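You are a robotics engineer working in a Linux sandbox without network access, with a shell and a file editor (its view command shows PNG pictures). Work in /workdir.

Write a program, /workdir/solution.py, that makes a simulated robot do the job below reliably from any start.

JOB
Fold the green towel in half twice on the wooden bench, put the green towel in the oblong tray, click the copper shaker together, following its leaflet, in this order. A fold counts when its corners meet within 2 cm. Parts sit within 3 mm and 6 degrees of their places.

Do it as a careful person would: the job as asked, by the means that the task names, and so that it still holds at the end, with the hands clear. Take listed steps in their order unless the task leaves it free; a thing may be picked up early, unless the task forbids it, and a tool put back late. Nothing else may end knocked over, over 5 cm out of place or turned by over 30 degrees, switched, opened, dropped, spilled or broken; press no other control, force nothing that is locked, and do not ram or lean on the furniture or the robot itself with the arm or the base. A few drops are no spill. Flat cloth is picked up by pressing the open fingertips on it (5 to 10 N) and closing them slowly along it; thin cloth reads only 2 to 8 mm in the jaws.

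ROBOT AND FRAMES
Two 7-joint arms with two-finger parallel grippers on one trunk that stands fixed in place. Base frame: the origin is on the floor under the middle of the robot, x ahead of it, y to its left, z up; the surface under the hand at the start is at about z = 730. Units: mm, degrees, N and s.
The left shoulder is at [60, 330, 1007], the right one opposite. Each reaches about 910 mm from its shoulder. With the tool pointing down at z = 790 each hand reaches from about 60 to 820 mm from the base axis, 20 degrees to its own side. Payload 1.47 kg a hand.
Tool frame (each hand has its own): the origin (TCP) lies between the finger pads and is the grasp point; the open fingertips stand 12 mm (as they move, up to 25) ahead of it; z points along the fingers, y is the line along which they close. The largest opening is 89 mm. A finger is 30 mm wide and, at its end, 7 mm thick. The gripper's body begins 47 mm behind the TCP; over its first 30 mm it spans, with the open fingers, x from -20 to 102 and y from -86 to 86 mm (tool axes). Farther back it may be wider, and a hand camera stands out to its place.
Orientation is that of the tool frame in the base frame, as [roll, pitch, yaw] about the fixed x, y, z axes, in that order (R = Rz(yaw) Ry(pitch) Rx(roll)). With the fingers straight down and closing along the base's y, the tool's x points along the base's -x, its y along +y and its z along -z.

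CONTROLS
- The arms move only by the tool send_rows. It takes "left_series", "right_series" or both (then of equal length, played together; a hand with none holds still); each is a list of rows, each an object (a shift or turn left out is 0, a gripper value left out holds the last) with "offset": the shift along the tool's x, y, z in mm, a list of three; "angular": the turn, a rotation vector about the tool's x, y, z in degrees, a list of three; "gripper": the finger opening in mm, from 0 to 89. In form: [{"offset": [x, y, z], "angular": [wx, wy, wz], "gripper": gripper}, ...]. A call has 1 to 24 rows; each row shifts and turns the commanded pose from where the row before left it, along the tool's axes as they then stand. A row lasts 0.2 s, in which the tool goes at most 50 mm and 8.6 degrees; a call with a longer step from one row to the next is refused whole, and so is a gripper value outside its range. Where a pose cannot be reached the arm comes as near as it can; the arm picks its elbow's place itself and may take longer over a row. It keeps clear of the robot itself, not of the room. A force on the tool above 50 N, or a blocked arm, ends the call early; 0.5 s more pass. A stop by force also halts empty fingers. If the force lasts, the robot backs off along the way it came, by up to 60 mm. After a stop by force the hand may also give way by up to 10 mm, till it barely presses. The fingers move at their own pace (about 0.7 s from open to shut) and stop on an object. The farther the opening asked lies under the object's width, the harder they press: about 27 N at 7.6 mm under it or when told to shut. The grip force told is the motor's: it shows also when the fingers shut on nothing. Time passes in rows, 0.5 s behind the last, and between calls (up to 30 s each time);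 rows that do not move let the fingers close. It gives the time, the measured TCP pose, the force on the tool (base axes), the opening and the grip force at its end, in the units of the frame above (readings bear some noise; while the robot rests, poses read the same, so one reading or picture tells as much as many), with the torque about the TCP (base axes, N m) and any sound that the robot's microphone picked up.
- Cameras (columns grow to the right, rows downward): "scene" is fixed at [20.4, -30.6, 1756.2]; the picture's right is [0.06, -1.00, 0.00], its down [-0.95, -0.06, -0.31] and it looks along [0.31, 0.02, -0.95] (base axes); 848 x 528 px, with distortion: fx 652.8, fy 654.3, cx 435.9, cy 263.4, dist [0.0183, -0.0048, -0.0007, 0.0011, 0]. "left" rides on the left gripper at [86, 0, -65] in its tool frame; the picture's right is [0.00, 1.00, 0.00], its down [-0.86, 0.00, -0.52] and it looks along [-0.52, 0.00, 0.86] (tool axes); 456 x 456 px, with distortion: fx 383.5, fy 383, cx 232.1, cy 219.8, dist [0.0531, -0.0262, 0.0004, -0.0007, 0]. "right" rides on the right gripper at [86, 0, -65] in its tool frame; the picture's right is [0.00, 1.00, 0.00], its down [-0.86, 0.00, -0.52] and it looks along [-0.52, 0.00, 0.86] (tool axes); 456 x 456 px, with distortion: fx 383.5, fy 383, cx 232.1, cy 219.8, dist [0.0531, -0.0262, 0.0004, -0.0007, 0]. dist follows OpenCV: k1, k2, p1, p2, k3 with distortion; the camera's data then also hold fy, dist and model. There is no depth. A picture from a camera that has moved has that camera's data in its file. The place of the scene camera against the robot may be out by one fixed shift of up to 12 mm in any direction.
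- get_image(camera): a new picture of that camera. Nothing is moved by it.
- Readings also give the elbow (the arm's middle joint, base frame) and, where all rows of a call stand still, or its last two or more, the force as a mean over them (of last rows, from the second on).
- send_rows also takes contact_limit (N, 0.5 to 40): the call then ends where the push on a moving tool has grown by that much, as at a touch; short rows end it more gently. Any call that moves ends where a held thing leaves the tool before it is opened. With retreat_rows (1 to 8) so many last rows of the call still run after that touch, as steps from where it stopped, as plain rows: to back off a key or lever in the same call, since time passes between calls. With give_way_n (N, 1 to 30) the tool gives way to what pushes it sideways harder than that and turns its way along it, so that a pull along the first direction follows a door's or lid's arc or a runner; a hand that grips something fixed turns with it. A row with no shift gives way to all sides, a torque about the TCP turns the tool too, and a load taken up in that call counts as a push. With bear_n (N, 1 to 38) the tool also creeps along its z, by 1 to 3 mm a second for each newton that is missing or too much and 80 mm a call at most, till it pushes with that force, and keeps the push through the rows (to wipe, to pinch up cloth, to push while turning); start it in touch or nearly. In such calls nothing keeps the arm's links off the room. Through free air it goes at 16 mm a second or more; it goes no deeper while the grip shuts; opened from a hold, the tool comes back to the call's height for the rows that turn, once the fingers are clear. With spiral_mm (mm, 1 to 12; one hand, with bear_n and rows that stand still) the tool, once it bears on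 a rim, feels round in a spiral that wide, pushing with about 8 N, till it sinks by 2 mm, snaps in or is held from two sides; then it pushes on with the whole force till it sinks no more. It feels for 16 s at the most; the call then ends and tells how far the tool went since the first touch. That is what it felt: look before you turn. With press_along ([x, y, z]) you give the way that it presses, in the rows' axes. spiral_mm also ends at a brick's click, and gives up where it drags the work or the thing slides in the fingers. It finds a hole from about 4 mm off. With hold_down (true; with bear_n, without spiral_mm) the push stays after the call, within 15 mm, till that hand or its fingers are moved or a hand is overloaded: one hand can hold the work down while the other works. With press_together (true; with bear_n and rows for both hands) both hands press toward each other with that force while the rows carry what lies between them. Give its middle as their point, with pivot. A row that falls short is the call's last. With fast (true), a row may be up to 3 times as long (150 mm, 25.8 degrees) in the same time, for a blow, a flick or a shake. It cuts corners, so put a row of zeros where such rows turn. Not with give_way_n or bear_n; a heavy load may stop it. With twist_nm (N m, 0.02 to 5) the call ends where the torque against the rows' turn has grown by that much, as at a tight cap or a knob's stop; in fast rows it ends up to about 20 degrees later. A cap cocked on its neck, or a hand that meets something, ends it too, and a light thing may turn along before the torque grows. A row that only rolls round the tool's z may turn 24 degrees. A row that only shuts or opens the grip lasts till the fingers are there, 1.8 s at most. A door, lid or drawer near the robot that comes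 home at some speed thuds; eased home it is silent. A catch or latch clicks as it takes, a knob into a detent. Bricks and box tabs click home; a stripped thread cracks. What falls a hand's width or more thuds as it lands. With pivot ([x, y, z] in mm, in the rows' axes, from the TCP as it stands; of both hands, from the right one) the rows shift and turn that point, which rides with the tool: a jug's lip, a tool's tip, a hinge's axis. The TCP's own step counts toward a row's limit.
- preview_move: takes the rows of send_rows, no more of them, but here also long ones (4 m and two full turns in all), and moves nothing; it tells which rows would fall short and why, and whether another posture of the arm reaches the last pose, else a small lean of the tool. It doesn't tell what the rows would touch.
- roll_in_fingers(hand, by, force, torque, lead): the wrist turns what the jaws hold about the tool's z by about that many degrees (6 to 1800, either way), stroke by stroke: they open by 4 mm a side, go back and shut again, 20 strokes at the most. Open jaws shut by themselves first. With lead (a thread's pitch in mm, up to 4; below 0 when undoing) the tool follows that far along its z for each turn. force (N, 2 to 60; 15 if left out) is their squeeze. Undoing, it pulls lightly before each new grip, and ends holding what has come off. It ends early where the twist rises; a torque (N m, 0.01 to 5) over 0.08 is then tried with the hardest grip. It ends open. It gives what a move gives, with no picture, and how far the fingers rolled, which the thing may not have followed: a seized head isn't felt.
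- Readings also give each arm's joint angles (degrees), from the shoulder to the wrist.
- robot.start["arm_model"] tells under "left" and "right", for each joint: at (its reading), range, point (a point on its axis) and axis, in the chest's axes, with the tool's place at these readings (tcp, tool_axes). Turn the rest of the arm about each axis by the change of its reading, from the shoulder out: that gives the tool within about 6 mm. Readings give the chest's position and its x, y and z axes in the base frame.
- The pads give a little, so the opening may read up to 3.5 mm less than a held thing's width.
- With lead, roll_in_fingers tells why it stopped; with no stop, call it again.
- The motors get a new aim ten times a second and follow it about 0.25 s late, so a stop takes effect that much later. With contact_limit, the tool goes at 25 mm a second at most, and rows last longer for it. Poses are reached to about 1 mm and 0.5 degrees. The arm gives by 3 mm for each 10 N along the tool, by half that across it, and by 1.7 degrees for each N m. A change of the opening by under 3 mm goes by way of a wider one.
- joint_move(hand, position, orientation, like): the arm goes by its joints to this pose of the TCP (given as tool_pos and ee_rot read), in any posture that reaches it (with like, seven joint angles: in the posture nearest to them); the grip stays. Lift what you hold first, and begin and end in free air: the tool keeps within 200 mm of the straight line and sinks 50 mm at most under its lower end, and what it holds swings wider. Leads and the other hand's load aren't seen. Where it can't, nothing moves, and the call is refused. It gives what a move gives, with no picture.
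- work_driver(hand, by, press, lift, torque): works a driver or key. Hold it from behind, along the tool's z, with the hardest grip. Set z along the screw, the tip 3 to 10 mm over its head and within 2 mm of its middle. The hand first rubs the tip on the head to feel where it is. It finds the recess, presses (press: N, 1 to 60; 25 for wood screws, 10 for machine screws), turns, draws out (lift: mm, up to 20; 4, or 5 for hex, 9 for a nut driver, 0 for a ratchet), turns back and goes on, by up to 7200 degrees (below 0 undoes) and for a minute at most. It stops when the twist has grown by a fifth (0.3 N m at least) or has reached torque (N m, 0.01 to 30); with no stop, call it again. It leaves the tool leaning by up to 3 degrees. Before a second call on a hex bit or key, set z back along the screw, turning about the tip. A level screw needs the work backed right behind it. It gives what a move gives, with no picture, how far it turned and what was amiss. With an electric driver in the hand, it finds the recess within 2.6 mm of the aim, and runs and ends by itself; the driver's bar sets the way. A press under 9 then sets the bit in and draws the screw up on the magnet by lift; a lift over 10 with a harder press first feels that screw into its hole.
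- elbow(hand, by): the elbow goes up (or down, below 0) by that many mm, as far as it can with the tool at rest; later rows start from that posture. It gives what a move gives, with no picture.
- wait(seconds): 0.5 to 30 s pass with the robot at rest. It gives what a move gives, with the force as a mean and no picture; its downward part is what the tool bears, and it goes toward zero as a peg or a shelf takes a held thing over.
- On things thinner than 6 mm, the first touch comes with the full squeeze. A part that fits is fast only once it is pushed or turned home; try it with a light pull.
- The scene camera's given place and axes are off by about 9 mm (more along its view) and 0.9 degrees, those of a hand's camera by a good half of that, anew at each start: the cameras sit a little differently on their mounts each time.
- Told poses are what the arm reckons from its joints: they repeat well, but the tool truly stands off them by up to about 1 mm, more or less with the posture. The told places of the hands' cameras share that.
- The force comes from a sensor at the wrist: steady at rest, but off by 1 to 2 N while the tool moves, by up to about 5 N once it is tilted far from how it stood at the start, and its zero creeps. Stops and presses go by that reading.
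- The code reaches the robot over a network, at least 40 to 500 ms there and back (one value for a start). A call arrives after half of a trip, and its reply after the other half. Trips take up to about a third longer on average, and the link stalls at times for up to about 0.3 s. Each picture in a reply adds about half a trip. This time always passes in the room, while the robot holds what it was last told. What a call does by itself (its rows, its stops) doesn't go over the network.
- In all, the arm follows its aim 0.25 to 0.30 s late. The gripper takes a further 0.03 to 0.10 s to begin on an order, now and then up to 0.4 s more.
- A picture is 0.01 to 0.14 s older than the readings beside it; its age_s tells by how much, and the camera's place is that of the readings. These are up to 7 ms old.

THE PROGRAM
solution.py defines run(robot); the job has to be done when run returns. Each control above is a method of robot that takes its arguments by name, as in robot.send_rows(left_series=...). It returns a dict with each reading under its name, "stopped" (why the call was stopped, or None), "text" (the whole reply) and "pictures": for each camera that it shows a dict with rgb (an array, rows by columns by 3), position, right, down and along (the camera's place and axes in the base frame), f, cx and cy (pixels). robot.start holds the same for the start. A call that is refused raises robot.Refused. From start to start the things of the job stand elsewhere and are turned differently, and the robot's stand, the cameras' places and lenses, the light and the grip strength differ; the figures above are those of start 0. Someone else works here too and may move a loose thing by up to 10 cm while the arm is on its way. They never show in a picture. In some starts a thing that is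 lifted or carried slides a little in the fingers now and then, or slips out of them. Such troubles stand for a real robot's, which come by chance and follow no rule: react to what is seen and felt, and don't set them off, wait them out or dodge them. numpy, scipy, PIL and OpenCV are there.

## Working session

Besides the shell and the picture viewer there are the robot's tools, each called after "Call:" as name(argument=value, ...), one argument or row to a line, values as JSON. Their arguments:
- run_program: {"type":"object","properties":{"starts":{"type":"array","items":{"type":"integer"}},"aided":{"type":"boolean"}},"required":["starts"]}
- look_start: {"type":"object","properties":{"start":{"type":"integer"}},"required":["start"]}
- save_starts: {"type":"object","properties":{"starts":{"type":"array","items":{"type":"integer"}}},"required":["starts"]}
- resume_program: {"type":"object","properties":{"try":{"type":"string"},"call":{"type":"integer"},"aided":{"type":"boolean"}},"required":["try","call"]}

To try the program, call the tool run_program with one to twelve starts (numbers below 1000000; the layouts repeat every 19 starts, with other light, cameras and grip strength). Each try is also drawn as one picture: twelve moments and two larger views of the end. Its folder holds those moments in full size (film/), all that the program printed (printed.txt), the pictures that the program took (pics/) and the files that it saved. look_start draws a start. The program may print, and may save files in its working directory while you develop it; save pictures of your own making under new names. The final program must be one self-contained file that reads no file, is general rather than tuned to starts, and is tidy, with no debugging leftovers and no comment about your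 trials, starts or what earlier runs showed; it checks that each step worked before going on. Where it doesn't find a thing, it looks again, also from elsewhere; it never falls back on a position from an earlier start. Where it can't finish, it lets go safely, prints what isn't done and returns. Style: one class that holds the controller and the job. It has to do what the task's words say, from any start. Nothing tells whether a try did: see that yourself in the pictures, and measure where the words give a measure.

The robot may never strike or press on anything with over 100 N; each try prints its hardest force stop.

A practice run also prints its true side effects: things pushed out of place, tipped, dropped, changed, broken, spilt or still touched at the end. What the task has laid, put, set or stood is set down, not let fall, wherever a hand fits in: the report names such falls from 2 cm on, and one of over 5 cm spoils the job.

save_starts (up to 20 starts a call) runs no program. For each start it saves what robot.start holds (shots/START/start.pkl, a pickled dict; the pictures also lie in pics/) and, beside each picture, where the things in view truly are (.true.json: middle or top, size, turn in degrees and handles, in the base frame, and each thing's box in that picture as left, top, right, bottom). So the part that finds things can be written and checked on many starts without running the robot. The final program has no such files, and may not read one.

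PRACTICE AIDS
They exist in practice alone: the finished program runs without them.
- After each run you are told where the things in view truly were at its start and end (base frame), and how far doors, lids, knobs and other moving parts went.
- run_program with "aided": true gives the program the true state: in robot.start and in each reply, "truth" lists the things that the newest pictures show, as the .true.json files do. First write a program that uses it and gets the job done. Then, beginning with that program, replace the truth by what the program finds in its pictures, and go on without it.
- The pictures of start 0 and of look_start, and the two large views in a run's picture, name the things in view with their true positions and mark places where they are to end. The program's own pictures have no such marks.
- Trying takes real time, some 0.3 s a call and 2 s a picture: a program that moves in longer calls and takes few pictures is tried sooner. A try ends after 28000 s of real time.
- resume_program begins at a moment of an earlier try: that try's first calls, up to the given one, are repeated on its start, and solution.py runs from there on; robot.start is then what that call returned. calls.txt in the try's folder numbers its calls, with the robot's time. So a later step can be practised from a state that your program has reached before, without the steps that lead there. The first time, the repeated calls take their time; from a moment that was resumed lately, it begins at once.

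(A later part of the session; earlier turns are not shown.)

```bash
cd /workdir/dev; wc -l a_geom.py b_vision.py b2_parts.py b3_corner.py c_ctrl.py d_towel.py e_shaker.py f_main.py g_run.py m1.py; cat bd.sh; cat d_towel.py
```

```text
  124 a_geom.py
  185 b_vision.py
  186 b2_parts.py
   33 b3_corner.py
  135 c_ctrl.py
  334 d_towel.py
  262 e_shaker.py
   34 f_main.py
    9 g_run.py
    5 m1.py
 1307 total
#!/bin/bash
cd /workdir/dev; (cat a_geom.py b_vision.py b2_parts.py b3_corner.py c_ctrl.py d_towel.py e_shaker.py f_main.py ids_gen.py armgen.py h_dev.py; echo "VAR=$2"; cat $1) > ../solution.py; python3 -m py_compile ../solution.py
python3 lint.py ../solution.py

    # ------------------------------------------------------------ finding the towel and the tray

    def find_towel(self):
        """The towel's rough middle, from the scene camera or else from a hand's."""
        towel = see_towel(self.look("scene"), (550, 0), span=1400, scale=3.0)
        for hand in HANDS:
            if towel is None:
                spot = self.shoulder[hand] + [450.0, -SIDE[hand] * 130.0]
                towel = see_towel(make_view(self.view_from_above(hand, spot, 490)), spot, span=900, scale=2.0)
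                self.park(hand)
        if towel is None:
            raise RuntimeError("the towel is not seen")
        return towel.middle

    def calibrate(self, hand, middle):
        """Find how the hand camera sits on its mount, from three views of the flat towel."""
        out = self.azimuth(hand, middle)
        for turn in (110, 90, 125):
            pictures = [self.view_from_above(hand, middle, 360, out + way * turn, 20.0) for way in (-1, 1)]
            mount = fit_mount([self.view_from_above(hand, middle - [60.0, 0.0], 490, 0.0, 5.0)] + pictures, middle)
            if mount is not None:
                self.mount[hand] = mount
                return
        raise RuntimeError(f"the {hand} camera's views of the towel do not agree")

    def survey_towel(self, hand, middle, layers):
        """Measure the whole towel from above."""
        height = 340.0 if layers == 4 else 490.0
        for _ in range(3):
            view = make_view(self.view_from_above(hand, middle - [0.08 * height, 0.0], height), self.mount[hand])
            towel = see_towel(view, middle, BENCH_Z + layers * LAYER)
            if towel and towel.whole:
                return towel
            middle, height = towel.middle if towel else self.find_towel(), min(height + 80, 520.0)
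        raise RuntimeError("the towel is not seen whole")

    def find_tray(self, around):
        for shift in ((-30, 0), (60, 120), (60, -120), (-100, 250)):
            spot = np.asarray(around) + shift
            self.tray = see_tray(make_view(self.view_from_above("left", spot, 450), self.mount["left"]), spot)
            if self.tray:
                self.note_tray(self.tray)
                return self.tray
        raise RuntimeError("the tray is not seen")

    def sight_corner(self, camera, guess, way):
        """The towel's corner that points along `way`, as that camera now sees it close to `guess`."""
        towel = see_towel(self.look(camera), guess, span=200)
        close = towel.outline[np.linalg.norm((towel.outline - guess) * [1, 3], axis=1) < 50] if towel else []
        return close[np.argmax(close @ way)] if len(close) else guess

    # ------------------------------------------------------------ handling cloth

    def touch(self, poses, opening, force, floor=BENCH_Z):
        """Lower the fingertips onto the cloth at these poses and bear on it."""
        low = floor + tips(opening) + 9
        ready = self.move({hand: [(pose(p, low + above, p[3], p[4:]), opening) for above in (50, 12, 0)]
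                           for hand, p in poses.items()}, step=35)
        return ready and self.move({hand: [(self.where(hand), opening)] * 9 for hand in poses}, bear_n=force)

    def pinch(self, edges, depth, force, tilt, floor=BENCH_Z):
        """Gather `depth` of cloth from an edge into the jaws: one finger pins it, the other sweeps it in.

        `edges` gives for each hand the point on the edge, the way out from the towel and the heading.
        """
        opening = depth + 6.0
        back = depth - opening / 2 - tips(opening) * np.sin(np.radians(tilt))
        poses = {hand: pose(point - outward * back, 0, heading, lean(bearing(-outward), tilt))
                 for hand, (point, outward, heading) in edges.items()}
        if not self.touch(poses, opening, force, floor):
            return False
        widths = np.append(np.linspace(opening, 0, int(opening / 5) + 3)[1:], [0, 0])
        self.move({hand: [(shifted(self.where(hand), edges[hand][1] * (w - opening) / 2,
                                   0.8 * (tips(max(w, 19)) - tips(opening))), w)
                          for w in widths] for hand in edges}, bear_n=force)
        self.note(f"pinched w{[self.width(hand) for hand in edges]}")
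        return all(self.width(hand) > 1.0 for hand in edges)

    def peel(self, starts, ends, height, low, parts):
        """Peel the held edge back and carry it along these parts of an arch that ends `low` above the bench."""
        return self.move({hand: [(pose(start[:2] + (ends[hand] - start[:2]) * part,
                                       BENCH_Z + 6 + tips(0) + height * np.sin(np.pi * part) + (low - 6) * part,
                                       start[3]), 0.0) for part in parts] for hand, start in starts.items()}, step=25)

    def lay(self, ends, onward, low):
        """Lower the held edge to `low` at `ends` and let go, the trailing finger standing still."""
        down = {hand: pose(end, low + tips(0), self.where(hand)[3]) for hand, end in ends.items()}
        self.move({hand: [(p, 0.0)] for hand, p in down.items()}, step=8)
        self.note("down")
        self.move({hand: [(shifted(p, onward * opening / 2, up), opening)
                          for opening, up in ((11, 0), (22, 0), (33, 0), (44, 0), (44, 15), (44, 60))]
                   for hand, p in down.items()}, step=15)
        self.note("opened")

    def spread(self, strokes, length, floor=BENCH_Z):
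        """Smooth `length` of cloth out: one finger pins it, the other strokes lightly away from that one.

        `strokes` gives for each hand the stroke's end, its way and the heading.
        """
        tilt, force = 3.0, 6.0
        poses = {hand: pose(end - onward * length, 0, heading, lean(bearing(onward), tilt))
                 for hand, (end, onward, heading) in strokes.items()}
        if self.touch(poses, 4.0, force, floor):
            widths = np.append(np.linspace(4, length, int(length / 5))[1:], [length] * 2)
            self.move({hand: [(shifted(self.where(hand), strokes[hand][1] * (w - 4) / 2,
                                       tips(w) - tips(4) + np.radians(tilt) * (w - 4) / 2), w)
                              for w in widths] for hand in strokes}, bear_n=force)
        self.rise(strokes, 80)

    def slide(self, starts, shift, turn=0.0, opening=70.0, force=5.0, floor=BENCH_Z):
        """Press the open fingers on the towel at these poses, slide it by `shift` and then turn it."""
        self.rise(starts, 140)
        if (all([self.swing(hand, pose(p, BENCH_Z + 180, p[3])) for hand, p in starts.items()])
                and self.touch(starts, opening, force, floor + 5)):
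            for turned in sorted({0.0, turn}, key=abs):
                self.move({hand: [(pose(p[:2] + shift, self.where(hand)[2], p[3] + turned), None)]
                           for hand, p in starts.items()}, step=10, turn=7.6, bear_n=force)
        self.rise(starts)
        self.note(f"slid {np.round(shift)}")

    def shift_towel(self, towel, shift):
        """Slide the wide towel with both hands, which bear on it close to its near corners."""
        self.slide({hand: pose(corner(towel, -1, side) + 70 * (towel.ahead - side * towel.left), 0,
                               bearing(-side * towel.left)) for hand, side in (("right", -1), ("left", 1))}, shift)

    # ------------------------------------------------------------ the towel's steps

    def draw_near(self, towel, bench_edge):
        """Slide the flat towel, if need be, so that its far edge is in reach and it is clear of leaflet and tray."""
        too_far = max(distance(corner(towel, 1, side) - 55 * side * towel.left, self.shoulder[hand]) - REACH
                      for hand, side in SIDE.items())
        too_close = 50 - cKDTree(towel.outline).query(self.leaflet)[0].min(initial=1000.0)
        pull = max(min(max(too_far, too_close), towel.outline[:, 0].min() - bench_edge - 15), 0.0)
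        gap = off_tray(self.tray, towel.outline).min()
        shift = -pull * towel.ahead - (17 - gap if gap < 8 else 0.0) * self.tray.left
        DBG("pull", too_far, too_close, gap, shift)
        if np.linalg.norm(shift) < 9:
            return towel
        self.shift_towel(towel, shift)
        self.park("left")
        return self.survey_towel("right", towel.middle + shift, 1)

    def pull_tray_off(self, towel, caught):
        """Hold the towel down close to where it is caught, pull the tray off it by the rim and set the tray back."""
        tray, heading = self.tray, bearing(self.tray.ahead)
        spots = [caught - inset * tray.left for inset in range(60, 380, 10)]
        spot = next((spot for spot in spots if distance(spot, self.shoulder["right"]) < REACH - 35), spots[-1])
        along = np.clip((caught - tray.middle) @ tray.ahead, -98.0, 98.0)
        rim = pose(tray.middle + along * tray.ahead + (TRAY_SIZE[1] / 2 - 2) * tray.left,
                   TRAY_FLOOR_Z + 4 + tips(19), heading)
        self.swing("right", pose(spot, BENCH_Z + 180, heading))
        self.swing("left", shifted(rim, z=150))
        if (self.move({"left": [(shifted(rim, z=up), 44.0) for up in (60, 20, 0)] + [(rim, 0.0)] * 3}, step=25)
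                and self.touch({"right": pose(spot, 0, heading)}, 0.0, 10.0)):
            self.move({"right": [(self.where("right"), None)] * 8}, bear_n=36, hold_down=True)
            hardest = 0.0
            for gone in range(8, 73, 4):
                moved = self.move({"left": [(shifted(rim, gone * tray.left), 0.0)]})
                pull = -tray.left @ self.state["left_force"][:2]
                hardest = max(hardest, pull)
                self.note(f"tug {gone} {pull:.1f} {self.state['right_force']}")
                if not moved or pull < hardest / 4 - 2 or pull > 40:
                    break
            self.move({"left": [(shifted(rim, min(gone, 22) * tray.left), 0.0)]}, step=8)
        self.grip(["left"], 44.0)
        self.rise(HANDS)

    def free_towel(self, towel):
        """Make sure that the towel's edge has not stayed caught at the tray; gives the towel as it then lies."""
        for _ in range(3):
            gaps = off_tray(self.tray, towel.outline)
            DBG("free", gaps.min())
            if gaps.min() > 6:
                return towel
            self.pull_tray_off(towel, towel.outline[np.argmin(gaps)])
            self.note("freed")
            self.park("right")
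            self.find_tray(self.tray.middle)
            self.park("left")
            towel = self.survey_towel("right", towel.middle, 1)
        raise RuntimeError("the towel does not come free of the tray")

    def first_fold(self, towel):
        """Bring the far edge onto the near one with both hands; gives the folded towel."""
        depth = 38.0
        for inset, thinnest, thickest in ((55, 2.0, 6.0), (48, 2.0, 6.0), (62, 1.0, 9.0)):
            edges = {hand: (edge_point(towel, corner(towel, 1, side) - side * inset * towel.left, towel.ahead),
                            towel.ahead, bearing(-side * towel.left)) for hand, side in (("right", -1), ("left", 1))}
            for hand, (point, _, heading) in edges.items():
                self.swing(hand, pose(point - 70 * towel.ahead, BENCH_Z + 250, heading))
            if self.pinch(edges, depth, 7.0, 0.0) and all(thinnest < self.width(hand) < thickest for hand in HANDS):
                break
            self.lay({hand: self.where(hand) for hand in HANDS}, towel.ahead, BENCH_Z + 8)
            self.rise(HANDS)
            self.park("left")
            towel = self.survey_towel("right", towel.middle, 1)
        else:
            raise RuntimeError("the towel's far edge does not come into the jaws")

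        # The upper layer is laid a little long on the left, where the drag into the tray will shorten it.
        near = {hand: corner(towel, -1, side) for hand, side in SIDE.items()}
        holds = {hand: (3 - side * inset) * towel.left
                 + ((corner(towel, 1, side) - edges[hand][0]) @ towel.ahead + depth - 2.5 - 2 * side) * towel.ahead
                 for hand, side in SIDE.items()}
        self.peel({hand: self.where(hand) for hand in HANDS},
                  {hand: near[hand] + holds[hand] + 10 * towel.ahead for hand in HANDS}, 60, 50, ARCH)
        self.note("over")
        near = {hand: self.sight_corner(hand, near[hand], side * towel.left - towel.ahead)
                for hand, side in SIDE.items()}
        self.lay({hand: near[hand] + holds[hand] for hand in HANDS}, -towel.ahead, BENCH_Z + 8)
        self.spread({hand: (near[hand] - 40 * side * towel.left + 2 * towel.ahead, -towel.ahead, edges[hand][2])
                     for hand, side in SIDE.items()}, 80)
        self.note("FOLD1")
        self.rise(HANDS)
        self.park("right")
        strip = self.survey_towel("left", towel.middle - towel.sides[0] / 4 * towel.ahead, 2)
        DBG("sides", towel.sides, strip.sides)
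        if np.abs(strip.sides - towel.sides * [0.5, 0.5, 1.0]).max() > FOLD_SLACK:
            raise RuntimeError("the corners of the first fold do not meet")
        return strip

    def make_room(self, towel, bench_edge):
        """Slide the once folded towel, if need be, so that it is on the bench with room for a hand at both ends."""
        hold = pose(corner(towel, -1, -1) + 66 * towel.ahead + 17 * towel.left, BENCH_Z + tips(46), bearing(towel.ahead))
        points, outline = self.obstacles(PARTS[0]), cKDTree(towel.outline)

        def merit(shift):
            gaps = [10, room(shifted(hold, shift), 48, points)]
            gaps += [outline.query(self.places[part.name] - shift)[0] - part.size / 2 + 4
                     for part in PARTS if part.name in self.places]
            from_tray = off_tray(self.tray, towel.outline + shift).min()
            from_edge = towel.outline[:, 0].min() + shift[0] - bench_edge
            return 3 * min(gaps) + min(4 * from_tray, from_tray, 16) + min(from_edge, 3) - np.linalg.norm(shift) / 5

        best = max((np.array([x, y], float) for x in range(0, 91, 10) for y in range(-30, 51, 5)), key=merit)
        DBG("room", best, merit(best), merit(np.zeros(2)))
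        if merit(best) < merit(np.zeros(2)) + 4:
            return towel
        self.park("left")
        self.shift_towel(towel, best)
        self.park("right")
        return self.survey_towel("left", towel.middle + best, 2)

    def second_fold(self, towel):
        """Bring the right end onto the left one; gives the folded towel."""
        hand = min(HANDS, key=lambda h: distance(corner(towel, -1, -SIDE[h]), self.shoulder[h]))
        if hand == "right":
            self.park("left")
            towel = self.survey_towel(hand, towel.middle, 2)
        wanted = towel.sides * [1.0, 1.0, 0.5]
        # The upper half is laid a little toward the robot: the lower half's fold must stand out to be gripped later.
        back, spare = 7.0, 3.0
        for depth, lane, tilt, thickest in self.V.get("T2", ()) + END_PINCHES:
            right, heading = -towel.left, bearing(towel.ahead)
            near, free = corner(towel, -1, 1), corner(towel, -1, -1)
            point = edge_point(towel, free + lane * towel.ahead, right)
            hold = (lane - back) * towel.ahead + ((free - point) @ right + depth - spare) * right
            self.swing(hand, pose(point - 20 * right, BENCH_Z + 200, heading))
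            held = self.pinch({hand: (point, right, heading)}, depth, 8.0, tilt) and self.width(hand) < thickest
            arch = ({hand: self.where(hand)}, {hand: near + hold + 20 * right}, 95, 40)
            if held:
                tip = self.sight_corner("scene", free, right - towel.ahead)
                self.peel(*arch, ARCH[:4])
                rest = see_towel(self.look("scene"), tip, span=200)
                DBG("rest", 999 if rest is None else np.linalg.norm(rest.outline - tip, axis=1).min(), tip - free, self.width(hand))
                self.note("lifted")
                if rest is None or np.linalg.norm(rest.outline - tip, axis=1).min() > 25:
                    break
            # The crease that this pinch leaves will shorten the upper half and bend it toward the robot.
            back, spare = 0.0, 11.0
            self.lay(arch[0], right, BENCH_Z + 10)
            towel = self.survey_towel(hand, towel.middle, 2)
        else:
            raise RuntimeError("the two layers of the towel's end do not come into the jaws")

        self.peel(*arch, ARCH[4:])
        self.lay({hand: near + hold}, towel.left, BENCH_Z + 14)
        for along in (lane, 25, 125):
            self.spread({hand: (near + along * towel.ahead + 6 * right, towel.left, heading)}, 84, BENCH_Z + 5)
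        self.note("FOLD2")
        self.park("right")
        folded = self.survey_towel("left", towel.middle + wanted[2] / 2 * towel.left, 4)
        DBG("sides", wanted, folded.sides)
        if np.abs(folded.sides - wanted).max() > FOLD_SLACK:
            raise RuntimeError("the corners of the second fold do not meet")
        return folded

    def lay_in_tray(self, towel):
        """Turn the towel's long fold toward the tray and draw it in over the rim by that fold; gives the towel."""
        tray = self.find_tray(self.tray.middle)
        place = tray.middle - 290 * tray.left
        turn = 90 + bearing(tray.ahead) - bearing(towel.ahead)
        out = self.azimuth("left", (place + towel.middle) / 2)
        self.slide({"left": pose(towel.middle, 0, out - turn / 2)}, place - towel.middle, turn)
        towel = self.survey_towel("left", place, 4)
        if towel.sides[0] < towel.sides[2]:
            raise RuntimeError("the towel has not turned to fit the tray")
        for depth, lane in self.V.get("T3", ()) + ((66, 0), (70, 10), (58, -10), (66, 0)):
            point = edge_point(towel, towel.middle + lane * towel.ahead, towel.left)
            width = (point - edge_point(towel, point, -towel.left)) @ towel.left
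            floor = TRAY_FLOOR_Z if off_tray(tray, point) < 0 else BENCH_Z
            self.swing("left", pose(point - 40 * towel.left, BENCH_Z + 170, bearing(towel.ahead)))
            held = self.pinch({"left": (point, towel.left, bearing(towel.ahead))}, depth, 10.0, 2.0, floor)
            lifted = pose(self.where("left"), BENCH_Z + 50 + tips(0), bearing(tray.ahead))
            end = lifted[:2]
            held = held and self.move({"left": [(lifted, 0.0)]}, step=10)
            self.note(f"lifted w{self.width('left')}")
            if held and self.width("left") > 3.8:
                end, floor = tray.middle + lane * tray.ahead + (width / 2 - depth + 16) * tray.left, TRAY_FLOOR_Z
                self.move({"left": [(pose(end - 30 * tray.left, lifted[2], lifted[3]), 0.0)]}, step=10)
            self.lay({"left": end}, tray.left, floor + 9)
            self.note("TRAY")
            towel = self.survey_towel("left", end - 30 * tray.left, 4)
            tray = self.find_tray(tray.middle)
            DBG("inside", off_tray(tray, towel.outline).max(), towel.sides, towel.share)
            if off_tray(tray, towel.outline).max() < 2:
                return towel
        raise RuntimeError("the towel does not lie inside the tray")

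    def even_up(self, towel, flat):
        """Stroke the upper layers back over the lowest one, if the rim has held that back, till the corners meet."""
        for allowed in (13.0, 15.0, 17.0, None):
            top = see_top_corner(towel, flat, TRAY_FLOOR_Z + 5 * LAYER)
            way = shortfall(towel, top)
            DBG("short", way)
            if np.linalg.norm(way) < (allowed or 21.0):
                return
            if allowed:
                self.slide({"left": pose(top + 28 * towel.ahead + 35 * towel.left, 0, bearing(towel.left))},
                           np.minimum(way + 4, 0.0), opening=10.0, force=4.0, floor=TRAY_FLOOR_Z)
                self.note("EVEN")
                towel = self.survey_towel("left", towel.middle, 4)
        raise RuntimeError("the towel's corners no longer meet")
```

```bash
cd /workdir/dev; cat a_geom.py b_vision.py b3_corner.py
```

```text
"""Fold the towel twice, lay it in the tray and click the shaker together.

Lengths are in mm and angles in degrees, in the robot's base frame. A pose is the vector
[x, y, z, heading, tilt x, tilt y]: the heading is the way the hand camera stands out, and the
tilt is a rotation vector that leans the fingers away from straight down.
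"""
from collections import namedtuple
from types import SimpleNamespace

import cv2
import numpy as np
from scipy.optimize import least_squares
from scipy.spatial import cKDTree
from scipy.spatial.transform import Rotation

HANDS = ("left", "right")
SIDE = {"left": 1, "right": -1}
OTHER = {"left": "right", "right": "left"}
BENCH_Z = 730.0
LAYER = 1.5
CLOTH_Z = BENCH_Z + LAYER
REACH = 718.0
OPEN = 89.0
CLEAR = 185.0
CAMERA_PLACE = np.array([86.0, 0.0, -65.0])
CAMERA_SLANT = 31.2
HAND_BOXES = [[(-22, -86, -120), (22, 86, -42)], [(0, -32, -110), (104, 32, -47)], [(-46, -46, -300), (46, 46, -80)]]
RAISE = 72.0
MOUNT_SPREAD = np.array([5.0, 5.0, 8.0, 0.5, 0.5, 0.5])
TOWEL_SIZE = np.array([300.0, 423.0])
FOLD_SLACK = 18.0
ARCH = np.linspace(0.0, 1.0, 16)
# The pinches tried in turn on the end of the once folded towel: depth, lane, tilt, greatest thickness in the jaws.
END_PINCHES = ((40, 66, 0.5, 9.3), (44, 72, 0.5, 9.3), (40, 60, 0.5, 14), (47, 66, 2.0, 14))
TRAY_SIZE = np.array([268.0, 203.0])
TRAY_CORNER = 14.0
TRAY_FLOOR_Z = BENCH_Z + 4.0
TRAY_RIM_Z = BENCH_Z + 20.0

# The shaker's parts in the leaflet's order. rings: radius and height of the circles that make the outline;
# lip: those of its sharpest edge, across which the colour `mix` rises outward; seat: the foot's height in
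# the finished shaker; hold: how far above the foot the fingertips end; rests: the tilts at which it can lie
# with another outline than upright; marked: whether its top has dark marks, if only they tell it from its foot.
Part = namedtuple("Part", "name colour size rings lip mix seat hold snaps rests marked", defaults=(False, (), None))
PARTS = (
    Part("boot", "black", 58, rings=[(29, 0), (29, 18)], lip=[(29, 0), (29, 18)], mix=(1, 1, 1),
         seat=0.0, hold=4.0),
    Part("tin", "copper", 58, rings=[(22.5, 0), (29, 88)], lip=[(27.5, 88)], mix=(1, 0, 0),
         seat=4.0, hold=60.0, rests=(86, 180)),
    Part("strainer", "pale", 58, rings=[(25, 0), (29, 13.5)], lip=[(29, 13)], mix=(1, 0, -1),
         seat=80.0, hold=7.0, marked=True),
    Part("dome", "copper", 63, rings=[(31.5, 0), (31, 12), (25, 25), (14, 43)], lip=[(11.5, 43)], mix=(1, 0, -1),
         seat=81.5, hold=2.5, snaps=True, rests=(118, 180)),
    Part("cap", "copper", 34, rings=[(17, 0), (16.5, 19)], lip=[(17, 0), (16.5, 18)], mix=(0, 1, 1),
         seat=113.0, hold=5.0, snaps=True, rests=(91,), marked=False),
)


# ---------------------------------------------------------------- geometry

def wrap(angle, period=360.0):
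    return (angle + period / 2) % period - period / 2


def bearing(v):
    return float(np.degrees(np.arctan2(v[1], v[0])))


def direction(angle):
    return np.array([np.cos(np.radians(angle)), np.sin(np.radians(angle))])


def across(v):
    return np.array([-v[1], v[0]])


def unit(v):
    return np.asarray(v, float) / np.linalg.norm(v)


def distance(a, b):
    return float(np.hypot(a[0] - b[0], a[1] - b[1]))


def pose(xy, z, heading, tilt=(0.0, 0.0)):
    return np.array([xy[0], xy[1], z, heading, tilt[0], tilt[1]], float)


def shifted(p, xy=(0.0, 0.0), z=0.0):
    return p + np.array([xy[0], xy[1], z, 0.0, 0.0, 0.0])


def lean(toward, angle):
    """The tilt that points the fingers by `angle` toward the bearing `toward`."""
    return -across(direction(toward)) * angle


def axes(p):
    upright = Rotation.from_euler("xz", [180.0, p[3]], degrees=True)
    return (Rotation.from_rotvec([p[4], p[5], 0.0], degrees=True) * upright).as_matrix()


def tips(opening):
    """How far the fingertips stand ahead of the TCP; they swing forward as the jaws shut."""
    return float(np.sqrt(55.0 ** 2 - (opening / 2 - 9.5) ** 2) - 30.0)


def view_pose(target, height, heading, slant=0.0):
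    """The pose from which the hand camera, `height` above the bench, looks at `target`."""
    p = pose((0, 0), 0, heading, lean(heading, CAMERA_SLANT - slant))
    camera = np.append(target[:2] + direction(heading) * height * np.tan(np.radians(slant)), BENCH_Z + height)
    p[:3] = camera - axes(p) @ CAMERA_PLACE
    return p


def circle(count):
    return direction(np.arange(count) * 360.0 / count).T


def room(p, opening, points):
    """The least distance of these points from the hand at this pose; below 0 inside it."""
    boxes = np.array([[(-15, -opening / 2 - 14, -40), (15, opening / 2 + 14, tips(opening))]] + HAND_BOXES)
    local = ((points - p[:3]) @ axes(p))[:, None]
    return float(np.maximum(boxes[:, 0] - local, local - boxes[:, 1]).max(-1).min(initial=1000.0))

# ---------------------------------------------------------------- cameras

def make_view(picture, mount=np.zeros(6)):
    """A picture with its camera model; `mount` corrects the camera's place and turn."""
    told = Rotation.from_matrix(np.array([picture[k] for k in ("right", "down", "along")], float).T)
    return SimpleNamespace(
        rgb=np.ascontiguousarray(picture["rgb"]),
        matrix=np.array([[picture["f"], 0, picture["cx"]],
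                         [0, picture.get("fy", picture["f"]), picture["cy"]], [0, 0, 1.0]]),
        dist=np.array(picture.get("dist", np.zeros(5)), float),
        position=np.array(picture["position"], float) + told.apply(mount[:3]),
        frame=(told * Rotation.from_rotvec(mount[3:], degrees=True)).as_matrix())


def at_height(xy, z):
    xy = np.asarray(xy, float)
    return np.concatenate([xy, np.full(xy.shape[:-1] + (1,), float(z))], -1)


def project(view, points):
    local = (points - view.position) @ view.frame
    depth = np.maximum(local[..., 2], 1.0)
    x, y = np.clip(local[..., 0] / depth, -1.3, 1.3), np.clip(local[..., 1] / depth, -1.3, 1.3)
    k1, k2, p1, p2, k3 = view.dist
    r2 = x * x + y * y
    gain = 1 + r2 * (k1 + r2 * (k2 + r2 * k3))
    u = x * gain + 2 * p1 * x * y + p2 * (r2 + 2 * x * x)
    v = y * gain + 2 * p2 * x * y + p1 * (r2 + 2 * y * y)
    return np.stack([u, v], -1) * np.diag(view.matrix)[:2] + view.matrix[:2, 2]


def in_view(view, pixels):
    return ((pixels > 4) & (pixels < np.array(view.rgb.shape[1::-1]) - 5)).all(-1)


def on_plane(view, pixels, z):
    flat = cv2.undistortPoints(np.asarray(pixels, float).reshape(-1, 1, 2), view.matrix, view.dist)[:, 0]
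    rays = at_height(flat, 1.0) @ view.frame.T
    return view.position[:2] + rays[:, :2] * ((z - view.position[2]) / rays[:, 2])[:, None]


def sample(view, points, image=None):
    pixels = project(view, points).astype(np.float32)
    return cv2.remap(view.rgb if image is None else image, pixels, None, cv2.INTER_LINEAR)


def plan_grid(origin, size, z, scale=1.0):
    """The points of a plan view at height z: x along the columns, y along the rows."""
    x, y = np.meshgrid(origin[0] + np.arange(0, size[0], scale), origin[1] + np.arange(0, size[1], scale))
    return at_height(np.dstack([x, y]), z)


def disc(radius):
    return cv2.getStructuringElement(cv2.MORPH_ELLIPSE, (2 * radius + 1, 2 * radius + 1))


def chroma(rgb, blur=1.0):
    """Log ratios of red to green and of green to blue, and the log brightness."""
    log = np.log(cv2.GaussianBlur(rgb.astype(np.float32), (0, 0), blur) + 6.0)
    return log[..., 0] - log[..., 1], log[..., 1] - log[..., 2], log.mean(-1)


def largest_blob(mask):
    outlines = cv2.findContours(mask.astype(np.uint8), cv2.RETR_EXTERNAL, cv2.CHAIN_APPROX_NONE)[0]
    blob = np.zeros(mask.shape, np.uint8)
    if outlines:
        cv2.drawContours(blob, [max(outlines, key=cv2.contourArea)], -1, 1, -1)
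    return blob


def peak(three):
    """Where the parabola through three samples has its top, from the middle one."""
    a, b, c = three
    return float(0.5 * (a - c) / min(a - 2 * b + c, -1e-9))


def rough_mount(pictures, middle):
    """The mount correction under which the towel's outline is the same in all pictures."""
    outlines = []
    for view in map(make_view, pictures):
        towel = see_towel(view, middle)
        if towel is None:
            return np.zeros(6)
        pixels = project(view, at_height(towel.outline, CLOTH_Z))
        outlines.append(pixels[in_view(view, pixels)])

    def strays(m):
        lines = [on_plane(make_view(picture, m), pixels, CLOTH_Z) for picture, pixels in zip(pictures, outlines)]
        return np.append(cKDTree(lines[0]).query(np.concatenate(lines[1:])[::8])[0], 2 * m / MOUNT_SPREAD)

    return least_squares(strays, np.zeros(6), loss="cauchy", f_scale=3.0, x_scale=MOUNT_SPREAD, max_nfev=40).x


def fit_mount(pictures, middle):
    """The mount correction under which the towel's checks fall on the same places in all pictures."""
    origin, size, half = np.asarray(middle) - 300.0, 600, 16
    grid = plan_grid(origin, (size, size), CLOTH_Z)
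    mount = rough_mount(pictures, middle)
    for search in (12, 5):
        views = [make_view(picture, mount) for picture in pictures]
        plans = [sample(view, grid) for view in views]
        insides = [cv2.erode(towel_mask(plan), disc(half + 3)) for plan in plans]
        greys = [cv2.GaussianBlur(plan[..., 0].astype(np.float32), (0, 0), 1.0) for plan in plans]
        marks = cv2.goodFeaturesToTrack(greys[0], 80, 0.1, 25, mask=insides[0], blockSize=15)
        if marks is None:
            return None
        pairs, wide = [], half + search
        for k in range(1, len(views)):
            found = []
            for u, v in marks[:, 0].astype(int):
                if not insides[k][v, u] or min(u, v) < wide or max(u, v) >= size - wide:
                    continue
                score = cv2.matchTemplate(greys[k][v - wide:v + wide + 1, u - wide:u + wide + 1],
                                          greys[0][v - half:v + half + 1, u - half:u + half + 1],
                                          cv2.TM_CCOEFF_NORMED)
                _, best, _, (i, j) = cv2.minMaxLoc(score)
                if best > 0.8 and 0 < min(i, j) and max(i, j) < 2 * search:
                    found.append([[u, v], [u + i - search + peak(score[j, i - 1:i + 2]),
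                                           v + j - search + peak(score[j - 1:j + 2, i])]])
            if len(found) < 6:
                return None
            points = at_height(origin + np.array(found), CLOTH_Z)
            pairs.append((pictures[k], project(views[0], points[:, 0]), project(views[k], points[:, 1])))

        def misfit(m):
            first = make_view(pictures[0], m)
            gaps = [on_plane(first, a, CLOTH_Z) - on_plane(make_view(picture, m), b, CLOTH_Z)
                    for picture, a, b in pairs]
            return np.append(np.concatenate(gaps), m / MOUNT_SPREAD)

        mount = least_squares(misfit, mount, loss="soft_l1").x
    return mount if np.median(np.abs(misfit(mount))) < 1.0 else None


# ---------------------------------------------------------------- seeing the towel and the tray

def towel_mask(plan, scale=1.0):
    red, yellow, light = chroma(plan, 0.8)
    green = cv2.morphologyEx(((red < -0.2) & (yellow > 0.08)).astype(np.uint8), cv2.MORPH_OPEN, disc(1))
    reach = max(2, round(7 / scale))
    body = largest_blob(cv2.morphologyEx(green, cv2.MORPH_CLOSE, disc(reach)))
    near = cv2.dilate(body, disc(reach))
    around = (cv2.dilate(near, disc(2 * reach)) > near) & (yellow > 0.15)
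    if not around.any():
        return body
    wood, cloth = np.median(red[around]), np.median(red[(green & body) > 0])
    dyed = (red < (wood + cloth) / 2 + 0.05) & (yellow > 0.05)
    stripe = (red < wood - 0.13) & (yellow > 0.05) & (light > np.median(light[body > 0]))
    mask = cv2.morphologyEx(((dyed | stripe) & (near > 0)).astype(np.uint8) | body, cv2.MORPH_CLOSE, disc(2))
    return largest_blob(cv2.morphologyEx(mask, cv2.MORPH_OPEN, disc(2)))


def see_towel(view, middle, z=CLOTH_Z, span=640, scale=1.0):
    """The towel's outline and axes around `middle`, or None. `sides`: the lengths of the left, right and near side."""
    origin = np.asarray(middle[:2], float) - span / 2
    mask = towel_mask(sample(view, plan_grid(origin, (span, span), z, scale)), scale)
    if mask.mean() < 1 / 150:
        return None
    outline = cv2.findContours(mask, cv2.RETR_EXTERNAL, cv2.CHAIN_APPROX_NONE)[0][0][:, 0] * scale + origin
    centre, _, turn = cv2.minAreaRect(outline.astype(np.float32))
    towel = SimpleNamespace(
        view=view, outline=outline, middle=np.array(centre), ahead=direction(wrap(turn, 90)),
        share=mask.sum() * scale ** 2 / TOWEL_SIZE.prod(),
        whole=bool(in_view(view, project(view, at_height(outline, z))).all()))
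    towel.left = across(towel.ahead)
    towel.left = unit(sum(side * corner(towel, end, side) for end in (1, -1) for side in (1, -1)))
    towel.ahead = -across(towel.left)
    towel.sides = np.array([distance(corner(towel, 1, side), corner(towel, -1, side)) for side in (1, -1)]
                           + [distance(corner(towel, -1, 1), corner(towel, -1, -1))])
    return towel


def corner(towel, end, side):
    """The far (end 1) or near (-1), left (side 1) or right (-1) corner of the outline."""
    return towel.outline[np.argmax(towel.outline @ (end * towel.ahead + side * towel.left))]


def edge_point(towel, point, outward):
    """`point` moved along `outward` onto the towel's edge, as wide as a finger sees it; None if there is none."""
    along, aside = (towel.outline - point) @ outward, (towel.outline - point) @ across(outward)
    lanes = [along[np.abs(aside - lane) < 1.5] for lane in range(-15, 16, 3)]
    reaches = [lane.max() for lane in lanes if len(lane)]
    return point + outward * np.percentile(reaches, 75) if reaches else None



def weave(view, origin, first, second, size, z):
    """A plan of the towel's pattern, free of shading, that runs from `origin` along two directions."""
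    steps = plan_grid((0, 0), size, 0.0)
    points = origin + steps[..., :1] * first + steps[..., 1:2] * second
    return chroma(sample(view, at_height(points, z)), 1.3)[0]


def see_top_corner(towel, flat, z):
    """Where the corner that lay near and right on the `flat` towel now lies, at the near right of the folded one.

    It is found by the pattern round it. As that repeats, a good match close to the outline's corner goes first.
    """
    pattern = weave(flat.view, corner(flat, -1, -1) + 4 * (flat.left + flat.ahead), flat.left, flat.ahead,
                    (88, 44), CLOTH_Z)
    tip, matches = corner(towel, -1, -1), []
    for turn in range(-18, 19, 2):
        ahead = direction(bearing(towel.ahead) + turn)
        origin = tip - 12 * (ahead + across(ahead))
        scores = cv2.matchTemplate(weave(towel.view, origin, ahead, across(ahead), (140, 112), z), pattern,
                                   cv2.TM_CCOEFF_NORMED)
        matches += [(scores[v, u], origin + (u - 4) * ahead + (v - 4) * across(ahead))
                    for v, u in np.argwhere(scores == cv2.dilate(scores, disc(8)))]
    DBG("match", *[f"{s:.2f}{(p - tip).round().astype(int).tolist()}" for s, p in sorted(matches, key=lambda m: -m[0]) if s >= max(m[0] for m in matches if distance(m[1], p) < 20)][:3])
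    close = [(score, place) for score, place in matches if score > 0.85 and distance(place, tip) < 30]
    return max(close or matches, key=lambda match: match[0])[1]


def shortfall(towel, top):
    """The way from the upper layer's corner `top` out to the near and right edges of the layers under it."""
    close = towel.outline[np.linalg.norm(towel.outline - corner(towel, -1, -1), axis=1) < 25] - top
    return sum(way * (close @ way).min() for way in (towel.ahead, towel.left))
```

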